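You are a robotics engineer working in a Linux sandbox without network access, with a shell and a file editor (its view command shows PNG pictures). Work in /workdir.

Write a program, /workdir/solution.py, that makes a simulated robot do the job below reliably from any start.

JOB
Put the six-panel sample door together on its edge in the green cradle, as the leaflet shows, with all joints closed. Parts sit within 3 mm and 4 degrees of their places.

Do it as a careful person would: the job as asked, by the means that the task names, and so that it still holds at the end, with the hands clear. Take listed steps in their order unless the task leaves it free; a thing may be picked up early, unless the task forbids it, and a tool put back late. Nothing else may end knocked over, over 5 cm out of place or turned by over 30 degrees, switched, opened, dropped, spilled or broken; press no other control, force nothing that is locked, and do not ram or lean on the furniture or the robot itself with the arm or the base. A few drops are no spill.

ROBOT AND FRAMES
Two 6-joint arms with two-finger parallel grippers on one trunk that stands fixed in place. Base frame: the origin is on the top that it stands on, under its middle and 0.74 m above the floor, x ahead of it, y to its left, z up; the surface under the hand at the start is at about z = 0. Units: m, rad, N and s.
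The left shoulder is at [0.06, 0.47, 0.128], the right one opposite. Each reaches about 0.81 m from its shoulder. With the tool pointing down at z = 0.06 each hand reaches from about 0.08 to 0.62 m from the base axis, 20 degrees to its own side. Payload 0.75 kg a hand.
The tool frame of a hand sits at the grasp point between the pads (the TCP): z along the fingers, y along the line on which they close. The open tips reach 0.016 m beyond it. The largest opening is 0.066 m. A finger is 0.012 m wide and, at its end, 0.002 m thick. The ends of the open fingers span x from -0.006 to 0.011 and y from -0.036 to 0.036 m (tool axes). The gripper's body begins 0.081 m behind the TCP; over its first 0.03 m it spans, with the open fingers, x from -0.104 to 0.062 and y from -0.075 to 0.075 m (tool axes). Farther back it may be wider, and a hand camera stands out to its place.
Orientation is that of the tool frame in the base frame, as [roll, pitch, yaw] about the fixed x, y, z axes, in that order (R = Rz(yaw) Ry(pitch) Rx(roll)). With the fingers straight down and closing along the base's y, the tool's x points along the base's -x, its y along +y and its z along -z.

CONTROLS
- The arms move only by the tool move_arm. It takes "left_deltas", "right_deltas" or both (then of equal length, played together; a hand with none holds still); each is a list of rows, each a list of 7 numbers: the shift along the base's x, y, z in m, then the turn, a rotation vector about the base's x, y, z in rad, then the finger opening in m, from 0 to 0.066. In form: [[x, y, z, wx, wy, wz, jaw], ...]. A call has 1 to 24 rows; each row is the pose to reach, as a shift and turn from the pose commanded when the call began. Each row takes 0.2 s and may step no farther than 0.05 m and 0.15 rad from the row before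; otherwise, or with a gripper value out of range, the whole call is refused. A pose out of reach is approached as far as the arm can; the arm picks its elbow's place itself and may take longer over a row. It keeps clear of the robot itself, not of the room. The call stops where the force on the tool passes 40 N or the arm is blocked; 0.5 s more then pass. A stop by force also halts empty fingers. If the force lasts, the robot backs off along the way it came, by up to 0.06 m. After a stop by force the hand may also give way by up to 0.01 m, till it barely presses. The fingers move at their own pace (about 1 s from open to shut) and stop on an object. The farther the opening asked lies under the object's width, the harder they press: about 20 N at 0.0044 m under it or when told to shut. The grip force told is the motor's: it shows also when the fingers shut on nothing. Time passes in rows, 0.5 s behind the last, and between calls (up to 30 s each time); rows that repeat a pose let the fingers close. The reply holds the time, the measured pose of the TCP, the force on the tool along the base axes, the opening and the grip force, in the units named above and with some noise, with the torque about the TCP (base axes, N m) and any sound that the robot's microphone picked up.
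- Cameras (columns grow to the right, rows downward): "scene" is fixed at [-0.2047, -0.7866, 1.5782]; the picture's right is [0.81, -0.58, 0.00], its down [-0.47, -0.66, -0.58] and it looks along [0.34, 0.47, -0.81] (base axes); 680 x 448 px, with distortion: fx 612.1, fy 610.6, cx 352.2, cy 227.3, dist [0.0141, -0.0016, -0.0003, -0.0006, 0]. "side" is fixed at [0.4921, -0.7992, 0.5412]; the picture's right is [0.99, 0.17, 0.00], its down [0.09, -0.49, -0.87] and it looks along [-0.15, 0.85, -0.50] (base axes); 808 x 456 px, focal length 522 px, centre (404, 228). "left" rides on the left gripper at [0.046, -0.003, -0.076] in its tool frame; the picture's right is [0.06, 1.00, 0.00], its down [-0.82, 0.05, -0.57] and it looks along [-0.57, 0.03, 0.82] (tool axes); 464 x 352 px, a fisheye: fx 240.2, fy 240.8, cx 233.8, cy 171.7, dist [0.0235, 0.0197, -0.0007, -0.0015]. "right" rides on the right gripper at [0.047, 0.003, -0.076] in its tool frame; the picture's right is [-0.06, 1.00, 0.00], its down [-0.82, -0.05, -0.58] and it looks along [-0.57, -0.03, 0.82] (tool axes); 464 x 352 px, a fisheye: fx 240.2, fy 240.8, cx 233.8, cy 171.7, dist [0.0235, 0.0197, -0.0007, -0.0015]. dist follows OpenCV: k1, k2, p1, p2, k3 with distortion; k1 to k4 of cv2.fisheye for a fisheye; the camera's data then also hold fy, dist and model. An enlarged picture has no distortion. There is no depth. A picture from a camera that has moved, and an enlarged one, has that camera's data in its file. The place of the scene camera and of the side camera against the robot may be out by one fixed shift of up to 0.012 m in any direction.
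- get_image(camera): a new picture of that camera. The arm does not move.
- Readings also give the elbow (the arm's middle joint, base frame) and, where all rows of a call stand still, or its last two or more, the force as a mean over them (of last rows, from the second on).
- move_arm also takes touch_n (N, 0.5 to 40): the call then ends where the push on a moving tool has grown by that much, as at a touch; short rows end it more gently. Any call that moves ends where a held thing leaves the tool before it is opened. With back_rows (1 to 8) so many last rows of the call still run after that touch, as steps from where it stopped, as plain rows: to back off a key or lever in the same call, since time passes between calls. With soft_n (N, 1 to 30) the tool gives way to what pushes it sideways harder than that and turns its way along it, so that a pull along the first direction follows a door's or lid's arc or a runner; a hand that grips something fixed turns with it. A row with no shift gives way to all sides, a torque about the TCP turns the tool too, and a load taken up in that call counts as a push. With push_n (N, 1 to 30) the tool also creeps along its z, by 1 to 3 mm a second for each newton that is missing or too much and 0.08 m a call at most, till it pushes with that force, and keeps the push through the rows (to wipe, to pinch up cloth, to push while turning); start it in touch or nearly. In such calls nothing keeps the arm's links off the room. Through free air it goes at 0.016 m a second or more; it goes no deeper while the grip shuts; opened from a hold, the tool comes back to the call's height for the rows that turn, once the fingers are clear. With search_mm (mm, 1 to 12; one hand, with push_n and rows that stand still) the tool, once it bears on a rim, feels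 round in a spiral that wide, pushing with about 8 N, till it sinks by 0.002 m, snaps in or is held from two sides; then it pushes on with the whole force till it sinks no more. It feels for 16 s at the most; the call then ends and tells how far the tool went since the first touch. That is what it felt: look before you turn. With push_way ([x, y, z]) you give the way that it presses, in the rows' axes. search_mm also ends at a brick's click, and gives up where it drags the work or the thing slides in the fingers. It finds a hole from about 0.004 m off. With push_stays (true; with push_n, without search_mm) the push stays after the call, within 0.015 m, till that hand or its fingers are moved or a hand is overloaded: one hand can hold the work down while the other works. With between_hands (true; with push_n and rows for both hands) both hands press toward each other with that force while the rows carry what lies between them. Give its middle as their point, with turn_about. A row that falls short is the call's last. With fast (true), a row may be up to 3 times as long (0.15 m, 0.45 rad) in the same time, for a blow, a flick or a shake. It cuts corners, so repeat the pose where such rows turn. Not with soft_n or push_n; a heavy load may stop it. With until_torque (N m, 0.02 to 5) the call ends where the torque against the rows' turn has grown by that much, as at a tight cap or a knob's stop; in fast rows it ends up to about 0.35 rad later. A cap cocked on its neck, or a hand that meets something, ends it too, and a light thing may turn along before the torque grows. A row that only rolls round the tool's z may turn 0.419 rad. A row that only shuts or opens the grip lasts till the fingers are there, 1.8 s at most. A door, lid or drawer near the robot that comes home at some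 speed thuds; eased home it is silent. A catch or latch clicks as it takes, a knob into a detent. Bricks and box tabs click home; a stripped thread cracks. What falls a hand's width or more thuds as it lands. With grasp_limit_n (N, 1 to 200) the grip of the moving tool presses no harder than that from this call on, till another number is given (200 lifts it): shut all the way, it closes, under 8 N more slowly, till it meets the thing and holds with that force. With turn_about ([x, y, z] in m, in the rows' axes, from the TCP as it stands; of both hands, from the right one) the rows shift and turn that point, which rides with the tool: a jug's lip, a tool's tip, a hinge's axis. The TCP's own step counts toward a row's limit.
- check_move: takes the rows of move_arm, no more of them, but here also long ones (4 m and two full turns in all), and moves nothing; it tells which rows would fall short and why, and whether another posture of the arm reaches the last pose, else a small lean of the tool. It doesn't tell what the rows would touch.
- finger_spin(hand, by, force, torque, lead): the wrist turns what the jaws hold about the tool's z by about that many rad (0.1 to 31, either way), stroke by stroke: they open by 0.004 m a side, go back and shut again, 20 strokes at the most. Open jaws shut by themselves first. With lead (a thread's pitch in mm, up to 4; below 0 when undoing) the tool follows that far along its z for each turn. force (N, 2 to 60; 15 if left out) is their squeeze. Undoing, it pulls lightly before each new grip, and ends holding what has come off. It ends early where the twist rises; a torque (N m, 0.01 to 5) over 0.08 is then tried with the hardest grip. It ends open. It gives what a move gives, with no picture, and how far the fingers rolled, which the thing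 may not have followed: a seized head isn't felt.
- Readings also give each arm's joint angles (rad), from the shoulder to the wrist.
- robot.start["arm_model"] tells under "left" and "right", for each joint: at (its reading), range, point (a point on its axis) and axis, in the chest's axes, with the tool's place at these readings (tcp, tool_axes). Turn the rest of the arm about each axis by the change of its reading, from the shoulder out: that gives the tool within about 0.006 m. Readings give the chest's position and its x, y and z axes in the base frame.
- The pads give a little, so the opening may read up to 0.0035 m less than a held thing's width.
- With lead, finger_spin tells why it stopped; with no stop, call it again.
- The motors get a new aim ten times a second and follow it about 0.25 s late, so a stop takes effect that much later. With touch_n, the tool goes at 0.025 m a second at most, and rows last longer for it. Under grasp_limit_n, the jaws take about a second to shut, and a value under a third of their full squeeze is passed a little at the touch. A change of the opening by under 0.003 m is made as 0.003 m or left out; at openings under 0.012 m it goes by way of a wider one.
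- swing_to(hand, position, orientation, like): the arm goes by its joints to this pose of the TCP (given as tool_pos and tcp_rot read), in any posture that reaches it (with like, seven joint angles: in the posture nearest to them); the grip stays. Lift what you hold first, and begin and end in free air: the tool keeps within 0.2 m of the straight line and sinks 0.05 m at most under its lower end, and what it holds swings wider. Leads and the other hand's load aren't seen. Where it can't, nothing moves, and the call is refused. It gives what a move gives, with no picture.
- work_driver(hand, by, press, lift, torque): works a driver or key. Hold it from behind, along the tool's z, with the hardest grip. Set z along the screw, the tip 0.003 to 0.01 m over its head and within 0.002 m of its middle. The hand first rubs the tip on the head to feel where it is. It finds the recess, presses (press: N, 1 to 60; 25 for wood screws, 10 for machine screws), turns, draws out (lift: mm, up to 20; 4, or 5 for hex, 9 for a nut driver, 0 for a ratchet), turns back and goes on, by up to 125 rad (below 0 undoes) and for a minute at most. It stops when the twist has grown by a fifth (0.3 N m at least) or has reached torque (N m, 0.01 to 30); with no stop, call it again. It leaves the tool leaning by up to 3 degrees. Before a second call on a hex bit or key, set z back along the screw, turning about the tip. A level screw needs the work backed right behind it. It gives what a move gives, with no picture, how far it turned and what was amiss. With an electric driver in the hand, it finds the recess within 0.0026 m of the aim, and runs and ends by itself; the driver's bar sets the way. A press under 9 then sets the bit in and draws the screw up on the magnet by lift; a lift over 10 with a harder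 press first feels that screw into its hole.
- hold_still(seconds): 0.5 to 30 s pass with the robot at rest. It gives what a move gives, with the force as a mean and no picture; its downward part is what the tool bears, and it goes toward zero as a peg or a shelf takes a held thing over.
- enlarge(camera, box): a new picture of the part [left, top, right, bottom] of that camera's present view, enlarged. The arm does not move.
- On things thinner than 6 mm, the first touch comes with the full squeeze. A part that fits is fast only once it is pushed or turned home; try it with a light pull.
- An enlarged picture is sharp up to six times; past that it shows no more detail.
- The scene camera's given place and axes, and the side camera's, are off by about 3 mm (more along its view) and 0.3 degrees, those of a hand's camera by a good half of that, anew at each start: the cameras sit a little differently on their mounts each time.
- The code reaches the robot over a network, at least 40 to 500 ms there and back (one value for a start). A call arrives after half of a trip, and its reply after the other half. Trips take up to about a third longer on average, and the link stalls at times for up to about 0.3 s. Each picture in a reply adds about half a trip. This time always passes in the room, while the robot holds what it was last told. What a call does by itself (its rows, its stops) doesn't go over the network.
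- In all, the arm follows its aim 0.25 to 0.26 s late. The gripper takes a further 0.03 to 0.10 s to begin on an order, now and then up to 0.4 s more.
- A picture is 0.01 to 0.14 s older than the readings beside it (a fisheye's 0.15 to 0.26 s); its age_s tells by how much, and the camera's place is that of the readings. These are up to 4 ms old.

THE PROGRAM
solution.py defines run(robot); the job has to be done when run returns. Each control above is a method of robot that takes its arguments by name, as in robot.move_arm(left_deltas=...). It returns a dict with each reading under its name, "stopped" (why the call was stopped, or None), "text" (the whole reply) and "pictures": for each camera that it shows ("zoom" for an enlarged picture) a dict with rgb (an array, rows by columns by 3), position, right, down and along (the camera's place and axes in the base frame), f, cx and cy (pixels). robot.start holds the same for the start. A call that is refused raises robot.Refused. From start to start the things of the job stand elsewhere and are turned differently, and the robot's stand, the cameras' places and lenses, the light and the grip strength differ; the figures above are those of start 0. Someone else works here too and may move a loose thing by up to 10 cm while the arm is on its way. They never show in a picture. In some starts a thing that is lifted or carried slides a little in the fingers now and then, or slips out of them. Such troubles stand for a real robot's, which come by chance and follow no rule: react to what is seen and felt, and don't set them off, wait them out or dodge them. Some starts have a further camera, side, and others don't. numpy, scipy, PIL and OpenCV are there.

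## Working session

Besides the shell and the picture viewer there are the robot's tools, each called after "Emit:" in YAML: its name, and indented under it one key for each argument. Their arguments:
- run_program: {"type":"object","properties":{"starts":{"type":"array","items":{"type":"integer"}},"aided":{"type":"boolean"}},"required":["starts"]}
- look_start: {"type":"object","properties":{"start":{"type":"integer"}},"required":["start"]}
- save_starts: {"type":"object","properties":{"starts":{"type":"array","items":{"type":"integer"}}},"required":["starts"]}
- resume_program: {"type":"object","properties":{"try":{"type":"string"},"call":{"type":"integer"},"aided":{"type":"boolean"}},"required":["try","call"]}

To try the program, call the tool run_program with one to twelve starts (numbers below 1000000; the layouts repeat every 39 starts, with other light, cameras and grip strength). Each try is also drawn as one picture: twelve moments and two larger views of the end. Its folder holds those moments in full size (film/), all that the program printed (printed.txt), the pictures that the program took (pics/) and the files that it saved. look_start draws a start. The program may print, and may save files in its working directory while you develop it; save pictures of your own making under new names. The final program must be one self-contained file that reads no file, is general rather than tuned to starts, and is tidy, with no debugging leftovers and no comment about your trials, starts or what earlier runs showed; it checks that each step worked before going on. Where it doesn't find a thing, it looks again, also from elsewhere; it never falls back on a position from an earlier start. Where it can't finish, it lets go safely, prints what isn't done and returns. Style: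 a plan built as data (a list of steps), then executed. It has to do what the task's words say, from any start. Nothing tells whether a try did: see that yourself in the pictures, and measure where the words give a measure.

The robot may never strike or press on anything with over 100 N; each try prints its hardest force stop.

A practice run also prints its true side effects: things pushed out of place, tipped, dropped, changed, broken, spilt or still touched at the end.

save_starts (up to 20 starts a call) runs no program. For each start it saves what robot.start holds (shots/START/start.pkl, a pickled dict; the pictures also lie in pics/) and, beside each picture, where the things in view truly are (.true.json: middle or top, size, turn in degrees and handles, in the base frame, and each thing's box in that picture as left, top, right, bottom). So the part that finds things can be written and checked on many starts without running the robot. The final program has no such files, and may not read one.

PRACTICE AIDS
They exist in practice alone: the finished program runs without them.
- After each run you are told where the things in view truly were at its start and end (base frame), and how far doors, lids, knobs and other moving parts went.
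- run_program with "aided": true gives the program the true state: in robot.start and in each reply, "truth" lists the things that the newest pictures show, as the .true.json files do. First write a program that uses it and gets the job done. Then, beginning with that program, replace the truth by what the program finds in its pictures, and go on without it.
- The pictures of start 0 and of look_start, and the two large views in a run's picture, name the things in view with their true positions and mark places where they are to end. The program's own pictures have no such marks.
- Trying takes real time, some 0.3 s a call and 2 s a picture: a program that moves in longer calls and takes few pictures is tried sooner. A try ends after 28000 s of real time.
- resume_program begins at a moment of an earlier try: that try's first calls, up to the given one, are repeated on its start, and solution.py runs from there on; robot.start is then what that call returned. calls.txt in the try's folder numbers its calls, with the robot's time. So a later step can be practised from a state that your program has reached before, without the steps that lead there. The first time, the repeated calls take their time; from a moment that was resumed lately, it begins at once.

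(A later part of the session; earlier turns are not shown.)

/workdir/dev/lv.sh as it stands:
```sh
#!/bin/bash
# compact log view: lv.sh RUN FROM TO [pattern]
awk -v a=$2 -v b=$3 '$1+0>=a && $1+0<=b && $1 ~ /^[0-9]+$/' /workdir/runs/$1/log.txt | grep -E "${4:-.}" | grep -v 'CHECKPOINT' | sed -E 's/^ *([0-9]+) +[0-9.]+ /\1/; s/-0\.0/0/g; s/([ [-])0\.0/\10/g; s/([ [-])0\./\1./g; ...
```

View /tmp/m.png

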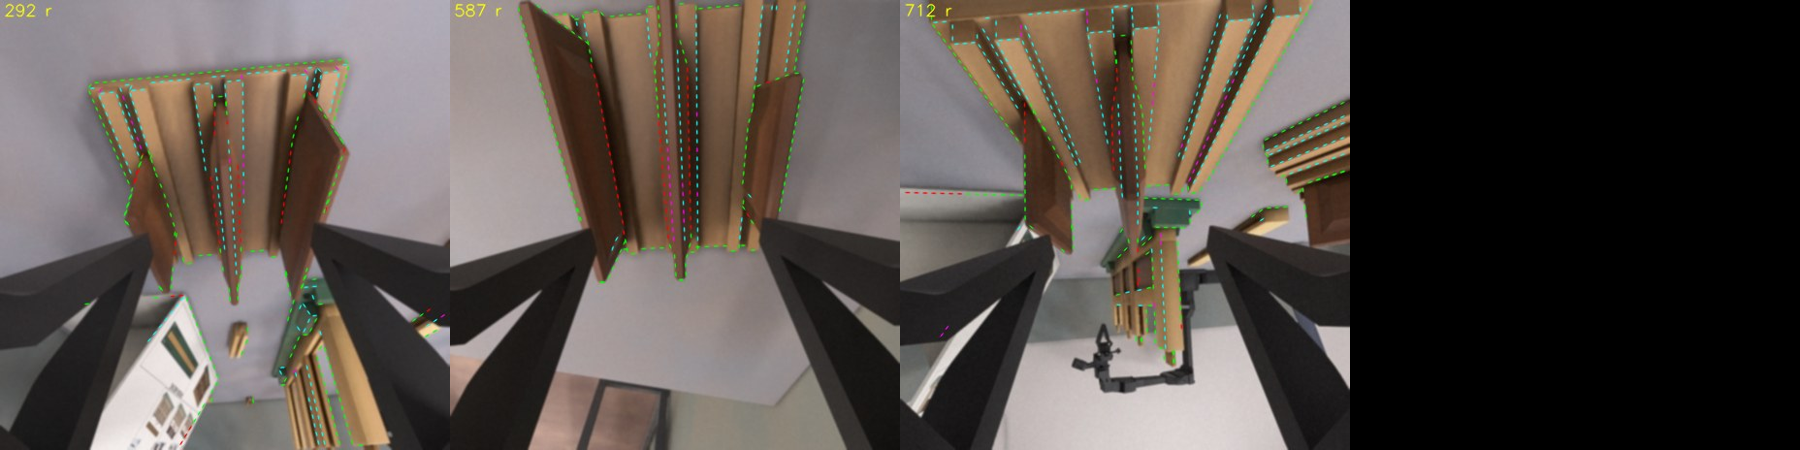

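```bash
cd /workdir; W=150 dev/lv.sh 021_start3 262 300; echo; W=150 dev/lv.sh 021_start3 561 600
```

```text
262approach
265 see r *endrai:9 dT [.5 .2] slip [-.1 0 -.1 0 -.2 0] off [-.3 1.1 50.4 -.3 0 .3]
267 see l leafle:5 *endrai:9 dT [.4 .3] slip [-.3 .1 -1.0 0 2.8 -.4] off [-.5 1.7 51.2 -.1 2.8 .5]
268 see r *endrai:9 dT [.4 .1] slip [1.2 0 0 .1 -.6 .2] off [-1.2 1.6 51.6 -.3 2.2 .5]
270 see l leafle:6 *endrai:9 dT [.3 .3] slip [0 .1 .1 0 0 -.1] off [.6 .2 29.2 -.1 -.2 .4]
271 see r *endrai:9 dT [.2 .1] slip [.1 0 -.2 0 .1 0] off [.8 .4 29.3 -.1 -.2 .2]
271stroke [20, 20, 13] aim [0 0]
274settle 3 .8 [.3 -1.0 5.3 -.2 .1 .2] -> [-.3 .6 .6 .1 .1 -.1]
275push r lag [.9 2.2 7.0 1.0 -.3 -.2] F [-1.8 .1 5.8] off [-2.7 1.0 13.2 .3 1.0 -.1]
276see l *endrai:9 dT [.4 .2] slip [0 0 .5 .2 -1.3 .1] off [-2.6 1.1 12.7 .1 -.3 0]
277see r *endrai:9 dT [.7 0] slip [-.1 .2 .9 .2 -.3 .1] off [-2.9 1.1 12.7 -.1 -.5 0]
277stroked [-2.1 .9 12.5 -2.1 .9 12.9]
277stroke [13] aim [-1.6 -4.0]
278push r lag [-1.3 .9 -.3 0 .4 .2] F [-.3 -.4 .7] off [-2.5 -.6 18.7 -.4 0 .2]
279see l *endrai:9 dT [.2 .1] slip [.1 .1 -.3 -.1 .3 -.1] off [-2.5 -.3 19.1 -.2 .3 .2]
280see r *endrai:9 dT [.2 0] slip [-.1 .2 .3 0 -.3 0] off [-2.7 -.2 18.9 -.3 0 .3]
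281settle 1 .5 [-1.4 1.1 1.9 0 .3 .3] -> [-.4 -.3 -.3 -.1 0 .1]
282push r lag [1.3 1.7 6.6 .9 0 -.2] F [-.9 -.3 6.3] off [-3.6 2.2 12.7 0 .9 -.1]
283see l *endrai:9 dT [.2 .1] slip [-.2 0 0 .1 -.9 0] off [-3.0 2.2 12.6 -.1 0 -.1]
284see r *endrai:9 dT [.2 0] slip [.2 0 .2 .2 0 .3] off [-3.3 2.0 12.7 -.4 -.1 -.2]
284stroked [-3.1 1.4 12.7 -3.1 1.3 12.8]
284stroke [13] aim [-1.6 -4.0]
285push r lag [-.1 .3 -.2 0 .3 -.1] F [-.4 0 .1] off [-1.9 1.1 18.8 -.3 0 -.1]
286see l *endrai:9 dT [.1 0] slip [-.1 0 -.2 .1 .2 .1] off [-1.8 1.2 18.8 -.4 .3 -.1]
287see r *endrai:9 dT [.1 0] slip [.1 0 .2 -.1 -.3 0] off [-2.0 1.2 18.8 -.3 0 -.2]
288settle 1 1.0 [-.7 .4 1.8 0 .3 -.2] -> [.2 .8 .4 -.1 -.1 .3]
289push r lag [1.2 2.2 6.6 1.1 -.1 -.2] F [-1.7 -.1 5.5] off [-4.3 2.6 12.8 .1 1.1 -.2]
290see l *endrai:9 dT [.1 .1] slip [-.2 0 -.1 .1 -1.1 0] off [-3.6 2.5 12.8 0 0 -.1]
291see r *endrai:9 dT [.1 .1] slip [.3 0 .1 .2 0 .4] off [-3.8 2.3 12.9 -.4 0 -.2]
291stroked [-3.8 1.8 12.9 -3.8 1.7 12.9]
291stroke [13] aim [-1.6 -4.0]
292push r lag [0 .9 -.4 .2 .2 .1] F [.9 .3 -.1] off [-2.5 1.7 18.7 -.2 .2 .1]
293see l *endrai:9 dT [.1 0] slip [-.6 0 0 .1 -.1 0] off [-2.0 1.6 18.2 -.3 .1 .2]
294see r *endrai:9 dT [.1 .1] slip [.4 -.2 -.1 0 -.2 .2] off [-2.2 1.4 18.4 -.4 -.1 0]
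295settle 1 .9 [-.9 .6 1.4 -.1 .4 0] -> [0 .7 .8 -.1 0 .2]
296push r lag [.5 2.3 6.2 1.0 0 -.1] F [-2.5 -.1 4.4] off [-4.4 2.3 12.4 0 1.0 -.1]
297see l *endrai:9 dT [.1 .1] slip [.3 0 -.2 0 -1.3 0] off [-3.9 2.3 12.8 0 -.3 -.1]
298see r *endrai:9 dT [.2 .1] slip [.1 .1 .1 .1 .1 .5] off [-4.0 2.2 12.9 -.4 -.2 -.3]
298stroked [-3.7 1.7 12.9 -3.7 1.5 13.0]
298stroke [13] aim [-1.6 -4.0]
299push r lag [-.1 -.5 -2.2 -.1 .4 .1] F [-.3 .6 .1] off [-1.1 1.3 16.8 -.4 -.1 .1]
300see l *endrai:9 dT [0 0] slip [.3 .1 -.1 0 .2 -.2] off [-1.3 1.5 17.2 -.2 0 .2]

563 see l largep:6 largep:5 *shortm:9 dT [1.3 .4] slip [.2 0 -.1 -.1 .1 .1] off [2.3 -1.0 119.4 -.2 -.2 -.2]
566 see r *shortm:9 dT [1.1 .6] slip [.1 -.2 0 .7 -.2 .2] off [.7 -.4 120.1 .5 .1 0]
567 see l largep:5 largep:6 *shortm:9 dT [.2 0] slip [0 .1 -.1 0 .1 0] off [.6 -.1 120.0 .4 0 0]
569 see r *shortm:9 dT [.1 .1] slip [0 0 .1 0 -.2 0] off [.6 1.1 97.9 -.2 .2 -.1]
570 see l largep:5 dT [0 .1] slip [0 0 0 0 .1 0] off [.6 .9 97.9 -.2 0 -.1]
570stroke [88] aim [0 -4.0]
573settle 3 1.3 [0 -.6 5.9 0 .2 -.1] -> [0 -.8 1.3 .4 .5 -.3]
574push l lag [-.4 -.1 -.1 0 .1 -.2] F [-.9 1.2 -1.2] off [0 .4 81.1 -.1 .1 -.3]
575see r *shortm:9 dT [.2 .1] slip [.1 0 .1 .2 -.4 .1] off [.5 .5 81.1 .2 .5 -.2]
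576see l largep:5 largep:5 dT [.3 .2] slip [-.1 0 0 .2 .2 .1] off [.3 .4 81.1 .2 .4 -.2]
576stroked [.2 .6 81.3 .2 .3 80.8]
576stroke [75, 68] aim [0 0]
579settle 3 .9 [.5 -.2 2.1 .4 -.2 -.2] -> [.2 .4 -.2 .6 .6 -.3]
580push l lag [.7 -1.4 12.3 -1.2 -.6 -.1] F [-1.5 1.8 2.4] off [1.5 .8 73.8 .7 -1.2 -.1]
581see r *shortm:9 dT [.2 0] slip [-.2 -.1 .1 -.1 .2 -.2] off [.5 1.2 73.4 .4 -1.4 0]
582see l largep:5 dT [.2 .2] slip [.2 .1 0 0 0 .1] off [.5 1.0 73.4 .5 -1.5 0]
582stroked [.9 1.2 72.5 .8 1.1 74.3]
582stroke [75, 68] aim [-.2 0]
583push l lag [.6 1.0 4.8 -.2 -.2 -.2] F [-1.3 2.8 -1.6] off [-1.2 .6 85.9 .2 -.2 -.2]
584see r *shortm:9 dT [.1 .1] slip [0 0 .4 .1 -.4 -.3] off [-.3 .7 85.6 .1 .3 0]
585see l largep:5 largep:5 dT [.2 .1] slip [-.1 0 -.2 0 .2 .1] off [-.3 .4 85.7 .1 .1 0]
587settle 2 .9 [.4 .1 6.7 .1 -.1 0] -> [0 -.6 -.5 .4 .3 -.2]
588push l lag [1.1 -.9 12.1 -1.2 -.6 0] F [-1.4 1.5 4.0] off [.8 1.2 73.5 .6 -1.1 -.1]
589see r *shortm:9 dT [.2 0] slip [-.2 -.1 .3 -.1 .4 0] off [.5 1.0 73.0 .5 -1.5 -.1]
590see l largep:5 dT [.3 .1] slip [.1 0 -.3 .1 .1 .1] off [.6 .5 73.2 .7 -1.6 -.1]
590stroked [1.0 .7 72.2 .9 .6 74.1]
590stroke [75, 68] aim [-.4 0]
591push l lag [1.4 -.3 1.1 -.1 .1 .2] F [-.7 .9 -.2] off [-.3 1.4 82.3 -.1 -.1 .1]
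592see r *shortm:9 dT [.1 0] slip [0 0 -.2 .2 -.2 .2] off [0 1.8 82.5 .2 .1 .1]
593see l largep:6 largep:5 dT [.2 .1] slip [.1 0 0 .1 .1 0] off [0 1.7 82.5 .2 0 .1]
596settle 3 1.2 [1.8 -.4 3.5 0 -.2 .1] -> [.4 .2 -1.1 .8 .5 -.3]
597push l lag [.7 -1.5 12.2 -1.1 -.7 -.1] F [-.2 1.5 3.0] off [1.2 .8 73.7 .8 -1.1 -.2]
598see r *shortm:9 dT [.1 .1] slip [-.3 -.1 .1 -.1 .1 -.2] off [.6 1.1 73.3 .5 -1.2 -.1]
599see l largep:5 dT [.3 .1] slip [.3 0 0 0 0 .1] off [.6 .9 73.3 .6 -1.3 -.1]
599stroked [.9 1.1 72.5 .9 1.0 74.1]
599stroke [75, 68] aim [-.4 0]
600push l lag [1.2 0 3.8 -.4 -.1 -.1] F [0 -.8 -1.4] off [-.4 1.2 84.9 .2 -.4 -.1]
```

```bash
cd /workdir; W=150 dev/lv.sh 021_start3 300 366 'stroke |settle|stroked' | tail -22;  W=150 dev/lv.sh 021_start3 352 366 | tail -14; W=150 dev/lv.sh 021_start3 600 650 'stroke |settle|stroked|->' | tail -16; W=150 dev/lv.sh 021_start13 368 386
```

```text
311stroked [-2.7 .9 13.1 -2.7 .7 13.5]
311stroke [13] aim [-1.6 -4.0]
315settle 1 .8 [.3 1.7 2.2 .5 -.1 0] -> [-.4 .6 .6 .1 .2 -.1]
318stroked [-3.8 .8 13.4 -3.8 .5 13.2]
318stroke [13] aim [-1.6 -4.0]
323settle 2 .6 [.5 1.3 2.2 .2 -.1 .2] -> [-.5 -.3 .6 -.1 .2 .2]
326stroked [-1.9 .6 13.2 -1.9 .4 13.8]
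326stroke [13] aim [-1.6 -4.0]
329settle 0 .4 [-.1 0 .8 .1 0 .1] -> [-.1 0 .8 .1 0 .1]
332stroked [-2.5 .5 13.2 -2.5 .3 13.5]
332stroke [13] aim [-1.6 -4.0]
336settle 1 .5 [1.2 .4 2.4 .2 -.1 0] -> [-.9 0 .2 -.1 0 .2]
339stroked [-2.7 .3 13.2 -2.7 .2 13.4]
339stroke [13] aim [-1.6 -4.0]
342settle 0 .8 [-.1 -.6 .5 0 .2 0] -> [-.1 -.6 .5 0 .2 0]
345stroked [-2.3 .6 13.0 -2.3 .5 13.3]
345stroke [13] aim [-1.6 -4.0]
349settle 1 1.0 [-.7 1.4 1.8 .2 .4 .1] -> [.2 .7 1.2 0 .2 .1]
352stroked [-2.6 .6 13.1 -2.6 .2 13.6]
352stroke [13] aim [-1.6 -4.0]
355settle 0 .7 [-.1 -.6 -.1 .1 0 .2] -> [-.1 -.6 -.1 .1 0 .2]
358stroked [0 .4 5.9 0 .5 6.3]
358see r *endrai:9 dT [.3 .1] slip [.4 -.1 .1 -.1 -.1 .1] off [-.9 .6 6.1 -.1 -.6 .1]
358stroked [0 .4 5.9 0 .5 6.3]
359push r lag [.2 .9 4.1 .3 0 .1] F [-2.3 -.4 1.6] off [-.9 .6 .1 0 .3 .2]
360see l *endrai:9 dT [.1 0] slip [0 0 0 .1 -.7 -.1] off [-.7 .7 .1 .1 -.4 .3]
361see r *endrai:9 dT [.2 .1] slip [.1 0 -.2 -.1 -.1 .3] off [-.7 .7 .2 -.1 -.5 0]
361let_go right
362 jaw r 31 -> 31.2 F 0
363 push r lag [0 -.6 -1.7 .2 .1 .1] F [.7 -.7 .3] off [-.7 .7 .2 -.1 -.5 0]
364is_seated end rail left
365 see l dT [.1 0] off [-.5 -.2 0 .3 -.1 .2]
365 -> True
365STEP 5 lower left panel
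365pick large panel cost 14.0 right w14 at [-18 0 5] z[.77 00 -.64] meet [328 4 232] next w14 at [18 -0 0] z[.34 00 .94]
366 grasp right large panel
604settle 2 .8 [1.4 -.4 5.5 0 -.2 0] -> [.1 -.4 -.3 .5 .3 -.4]
607stroked [1.5 .4 72.2 1.5 .6 74.2]
607stroke [75, 68] aim [-.4 0]
613settle 3 1.6 [2.2 -1.2 4.5 -.3 -.7 -.3] -> [.9 -.8 1.8 -.1 -.3 -.1]
616stroked [.2 .7 72.2 .2 1.3 73.8]
616stroke [75, 68] aim [-.8 0]
620settle 1 .9 [1.9 -.2 4.1 -.4 -.2 .1] -> [-.3 .7 .8 .2 0 -.3]
623stroked [-.1 1.4 74.4 -.1 1.1 73.6]
623stroke [75, 68] aim [-.8 0]
629settle 3 1.2 [.3 -1.4 3.6 .1 -.3 0] -> [-.5 .1 -1.2 .7 .7 -.5]
632stroked [1.2 -.1 72.3 1.2 .2 74.0]
632stroke [75, 68] aim [-.8 0]
638settle 3 .8 [2.5 -.9 2.6 0 -.3 .1] -> [0 .5 -.2 .5 .3 -.2]
641stroked [-.4 .8 64.5 -.4 .4 64.7]
645 jaw l 31 -> 31.0 F 0
650 -> True
368settle 3 1.6 [0 -.6 5.5 0 -.2 0] -> [.1 .5 2.9 .2 -.1 .3]
369push r lag [-.7 .2 -.7 .2 .2 .3] F [.2 .8 -.9] off [-.3 1.0 144.9 -.1 .2 .2]
370see l leafle:1 *smallp:9 middle:1 dT [.2 0] slip [-.1 0 .1 0 0 .1] off [-1.2 1.0 144.7 -.2 .2 .2]
371see r *smallp:9 dT [.6 .1] slip [-.1 -.1 .1 .1 0 .1] off [-.7 1.7 144.5 -.3 .2 .2]
371stroked [-.8 1.4 144.6 -.8 1.6 144.4]
371stroke [132] aim [-4.0 0]
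374settle 3 1.5 [1.5 0 8.0 .2 .3 .2] -> [1.1 1.3 .9 .1 .2 .2]
375push r lag [.2 .4 .1 .4 .1 0] F [.9 -.5 -.2] off [-1.3 .2 125.7 0 .4 0]
376see l leafle:5 *smallp:9 middle:3 dT [.2 .3] slip [0 0 -.2 -.3 -.8 .4] off [-1.2 -.2 126.0 -.1 -.4 -.6]
377see r *smallp:9 dT [.4 .4] slip [.1 .1 -.1 .1 .4 -.2] off [-1.1 -.2 125.8 -.1 -.3 -.2]
377stroked [-.9 -.2 125.6 -.9 -.4 126.0]
378push r lag [-.8 -.7 -1.2 0 0 .2] F [-.9 -1.1 -1.2] off [-.4 -1.2 89.8 0 .1 .1]
379see l *smallp:9 dT [.2 .1] slip [-.3 .1 -.7 -.2 .3 -.3] off [1.9 -.4 90.2 .4 .4 .2]
380see r *smallp:3 dT [.3 .4] slip [-.2 0 .1 0 -.3 0] off [2.0 .1 90.0 .3 .4 .2]
380see r *smallp:4 dT [.1 0] slip [1.6 .1 -1.8 .1 -1.1 0] off [2.1 .2 92.4 .2 -.7 .2]
380let_go right
381 !! right None ['heard: thud'] F [-2.6 -2.8 -.3]
381 jaw r 25 -> 24.9 F .1
382 push r lag [.3 2.4 2.4 .4 0 .2] F [1.2 .8 .3] off [2.1 .2 92.4 .2 -.7 .2]
383is_seated small panel left
384 see l dT [.6 .2] off [-1.5 -1.2 0 0 0 0]
386 see l dT [1.5 .1] off [-1.4 -1.2 0 0 -.1 0]
386 -> True
386STEP 7 lower right panel
386pick large panel cost 7.4 right w14 at [-18 0 5] z[-.34 00 -.94]
```

```bash
cd /workdir; ls; wc -l src/*.py dev/*.py; cat dev/driver.py; cat dev/wrap.py
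```

```text
dev
pics
runs
shots
solution.py
src
start0
   110 src/00_head.py
   207 src/10_shapes.py
    84 src/20_kin.py
   189 src/30_edges.py
   273 src/40_belief.py
   154 src/50_arm.py
   104 src/60_space.py
   241 src/70_search.py
   191 src/80_plan.py
    53 src/85_steps.py
   112 src/90_bench.py
    94 src/91_find.py
    95 src/92_take.py
   153 src/93_fit.py
    21 src/95_job.py
    98 dev/base.py
    57 dev/belief0.py
    72 dev/bundle.py
    44 dev/bundle2.py
    37 dev/calib.py
    24 dev/cradle_fit.py
    13 dev/driver.py
    21 dev/fake.py
    29 dev/kinfit.py
     7 dev/lib.py
    11 dev/mont.py
    14 dev/ortho.py
     9 dev/ov.py
    12 dev/pm.py
    35 dev/sag.py
    20 dev/stats.py
     5 dev/sub.py
    44 dev/sysid.py
    15 dev/t_backlash.py
    18 dev/t_fric.py
    27 dev/t_fric2.py
    23 dev/t_plan.py
    39 dev/t_search.py
    15 dev/t_see.py
    20 dev/top.py
   147 dev/wrap.py
  2937 total
import sys; sys.path.insert(0,'/workdir/dev')
from wrap import *
def run(robot):
    job,tag=begin(robot); k=0
    try:
        if tag is None: survey(job)
        else: k=int(tag)
        for i in range(k,15):
            checkpoint(job,i); D.step=PLAN[i]; log('STEP',i,PLAN[i].name); carry_out(job,PLAN[i])
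        checkpoint(job,i+1); job.park('left'); job.park('right')
    except Exception as e:
        log(traceback.format_exc()); print('ERR',getattr(D,'step',None) and D.step.name,repr(e)[:200])
    print('calls',D.n,'real',round(time.time()-D.t0))
# dev harness: logs to files, overlays, checkpoints
import os; os.environ['OMP_NUM_THREADS']='1'; os.environ['OPENBLAS_NUM_THREADS']='1'
import sys,time,pickle,traceback,glob; sys.path.insert(0,'/workdir/dev')
from belief0 import *
cv2.setNumThreads(1)
class D: dump=1; sd=0; n=0; clock=0; job=None; truth=None; f=None; depth=0; reply=None; pics=True; t0=time.time()
def log(*a):
    if D.f is None: D.f=open('log.txt','w')
    print(f'{D.n:4d} {D.clock:6.1f} '+' '*D.depth+' '.join(str(x) for x in a),file=D.f,flush=True)
def r1(v,k=1): return '['+' '.join(f'{x:.{k}f}' for x in np.ravel(v))+']'
def six(e): return r1(np.asarray(e)/spread(1,1))
def record(*a):
    with open('rec.pkl','ab') as f: pickle.dump(a,f)
def records(run):
    out=[]
    with open(f'/workdir/runs/{run}/rec.pkl','rb') as f:
        while True:
            try: out.append(pickle.load(f))
            except EOFError: return out
class R:
    def __init__(s,robot,start=None): s.r=robot; s.start=start or robot.start; s.Refused=robot.Refused
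    def __getattr__(s,k):
        def f(**kw):
            o=getattr(s.r,k)(**kw); D.n+=1; D.clock=o.get('clock',D.clock)
            if o.get('truth'): D.truth=o['truth']
            record('call',D.n,k,kw,{a:b for a,b in o.items() if a not in('pictures','truth')},{c:{a:b for a,b in p.items() if a!='rgb'} for c,p in o.get('pictures',{}).items()})
            if k=='move_arm':
                D.reply=o; h='left' if 'left_deltas' in kw else 'right'
                t=[l for l in o['text'].splitlines() if 'sound' in l.lower() or 'short' in l.lower() or 'heard' in l.lower()]
                if o['stopped'] or t: log('!!',h,o['stopped'],t,'F',r1(o[h+'_contact_force']))
            return o
        return f
def short(a):
    if isinstance(a,Step): return a.name
    if isinstance(a,Thing): return a.kind
    if isinstance(a,str): return a
    if isinstance(a,Choice): return f'cost {a.cost:.1f} {a.hand} w{a.grip.width*1e3:.0f} at {r1(carry(a.grip.frame,PAD)*1e3,0)} z{r1(a.grip.frame[:3,2],2)}'+('' if a.meeting is None else f' meet {r1(a.meeting[:3,3]*1e3,0)} next w{a.next_grip.width*1e3:.0f} at {r1(carry(a.next_grip.frame,PAD)*1e3,0)} z{r1(a.next_grip.frame[:3,2],2)}')
    return ''
def traced(cls,name,result=False):
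    f=getattr(cls,name)
    def g(*a,**k):
        log(name,*[short(x) for x in a if short(x)]); D.depth+=1
        try:
            r=f(*a,**k)
            if result: log('->',r)
            return r
        except Trouble as e: log('TROUBLE in',name,e); raise
        finally: D.depth-=1
    setattr(cls,name,g)
    if cls is door: globals()[name]=g
def state(B):
    out=[]; st=getattr(D,'step',None)
    for t in B.things:
        if t.holder or (st and D.job.placed.get(st.name) is t):
            cr=D.job.door.frame; s=''
            if st and st.kind==t.kind and all(m in D.job.placed for m in st.mates):
                F=inverse(cr)@B.frame(t); G=inverse(cr)@D.job.goal(st)
                e=min((gap(F,G@S) for S in alike(t.kind)),key=lambda e:np.linalg.norm(e[3:]))
                if np.linalg.norm(e[3:])<.5 and np.linalg.norm(e[:2])<.03:
                    J=adjoint(inverse(pose(B.frame(t)[:3,3],cr[:3,:3])))@(B.gain(t)-B.gain(D.job.door))
                    s='off '+six(e)+(' sd '+six(np.sqrt(np.diag(J@B.cov@J.T))) if D.sd else '')
            out.append(s)
    return ' '.join(out)
def freeze(B):
    b=B.copy()
    for t in b.things: t.shape=None
    return b
def thaw(b):
    for t in b.things: t.shape=SHAPES[t.kind]
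    return b
def load_see(run,n):
    b,p,png=pickle.load(open(f'/workdir/runs/{run}/see/{n:04d}.pkl','rb')); p.rgb=cv2.imdecode(png,1).astype(np.float32)+4
    return thaw(b),p
_see=Belief.see
def see(B,pic):
    if D.job is None or B is not D.job.belief or getattr(D,'quiet',0): return _see(B,pic)
    if D.dump:
        os.makedirs('see',exist_ok=True); p=copy.copy(pic); p.rgb=None
        pickle.dump((freeze(B),p,cv2.imencode('.png',np.clip(pic.rgb-3.5,0,255).astype(np.uint8))[1]),open(f'see/{D.n:04d}.pkl','wb'))
    keep={}; _fit=B.fit
    def fit(p,w): keep['f']=_fit(p,w); return keep['f']
    B.fit=fit; held={t:t.frame.copy() for t in B.things if t.holder}; tool=B.tool(pic.hand)
    try: sup=_see(B,pic)
    finally: del B.fit
    f=keep.get('f')
    if D.pics:
        os.makedirs('ov',exist_ok=True); im=draw(pic,f.edges,f.matched) if f else np.clip(pic.rgb,0,255).astype(np.uint8)
        cv2.putText(im,f'{D.n} {pic.hand[0]}',(4,16),0,.55,(255,255,0),1,cv2.LINE_AA); Image.fromarray(im).save(f'ov/{D.n:04d}.jpg',quality=88)
    log('see',pic.hand[0],' '.join(f"{'*' if t.holder else ''}{t.kind.replace(' ','')[:6]}:{v*10:.0f}" for t,v in sup.items() if t.holder or v<.6),
        'dT',r1(np.array([np.linalg.norm(x) for x in gap(B.tool(pic.hand),tool).reshape(2,3)])/[MM,DEG]),*['slip '+six(gap(t.frame@pose(carry(inverse(F),PAD)),F@pose(carry(inverse(F),PAD)))) for t,F in held.items()],state(B))
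    return sup
Belief.see=see
_review=Search.review
def review(s):
    D.quiet=1
    try: _review(s)
    finally: D.quiet=0
Search.review=review
_settle=Arm.settle
def settle_(s,goal,within,focus=np.eye(4),**k):
    n=D.n; e0=gap(s.tool@focus,goal@focus); r=_settle(s,goal,within,focus,**k); log('settle',D.n-n,f'{r:.1f}',six(e0),'->',six(gap(s.tool@focus,goal@focus))); return r
Arm.settle=settle_
_jaw=Arm.set_jaw
def set_jaw(s,o):
    r=_jaw(s,o); log('jaw',s.hand[0],f'{o*1e3:.0f} -> {s.opening*1e3:.1f} F {D.reply[s.hand+"_finger_force"]}'); return r
Arm.set_jaw=set_jaw
_follow=Arm.follow
def follow(s,path,pace=1.0,free=True,**k):
    q0=s.angles; c0=s.chain.solve(s.command)[0]; sag=s.softness.learnt
    r=_follow(s,path,pace,free,**k)
    record('follow',D.n,s.hand,q0,c0,np.array(path[-2:]),None,s.angles,sag,pace,free,getattr(s.belief.held_by(s.hand),'kind',None),r)
    if not free: log('push',s.hand[0],'lag',six(gap(s.chain.tool(s.angles),s.chain.tool(path[-1]))),'F',r1(D.reply[s.hand+'_contact_force']),state(s.belief))
    return r
Arm.follow=follow
for n in('survey','examine','pick','hand_over','grasp','relocate','find_groove','let_go','press_down','give_up','stripes','is_seated'):
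    if hasattr(door,n): traced(door,n,n in('stripes','is_seated'))
traced(Fitting,'approach')
_stroke=Fitting.stroke
def stroke(s,gates):
    log('stroke',[round(g.height*1e3) for g in gates],'aim',r1(s.aim.best(gates)*1e3)); _stroke(s,gates); log('stroked',r1(s.offsets()*1e3))
Fitting.stroke=stroke
def checkpoint(job,tag):
    rs={h:a.robot for h,a in job.arms.items()}
    for a in job.arms.values(): a.robot=None
    os.makedirs('ck',exist_ok=True); sh=[(t,t.shape) for t in job.belief.things]
    for t,_ in sh: t.shape=None
    pickle.dump((job,D.n),open(f'ck/{tag}.pkl','wb'))
    for t,s in sh: t.shape=s
    for h,a in job.arms.items(): a.robot=rs[h]
    log('CHECKPOINT',tag)
def restore(path,robot=None):
    job,n=pickle.load(open(path,'rb'))
    for t in job.belief.things:
        t.shape=SHAPES[t.kind]
        for k,v in vars(Thing(t.kind,None,None)).items(): vars(t).setdefault(k,v)
    if robot is not None:
        for a in job.arms.values(): a.robot=robot
        D.n=n; D.job=job
    return job
def begin(robot):
    """a new job, or the checkpoint that fits a resumed try"""
    r=R(robot)
    if 'arm_model' in robot.start and robot.start.get('clock',0)<1:
        record('start',{a:b for a,b in robot.start.items() if a!='pictures'},{c:{a:b for a,b in p.items() if a!='rgb'} for c,p in robot.start['pictures'].items()})
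        D.job=Bench(r); return D.job,None
    path=open('/workdir/dev/resume.txt').read().strip(); return restore(path,r),os.path.basename(path)[:-4]
```

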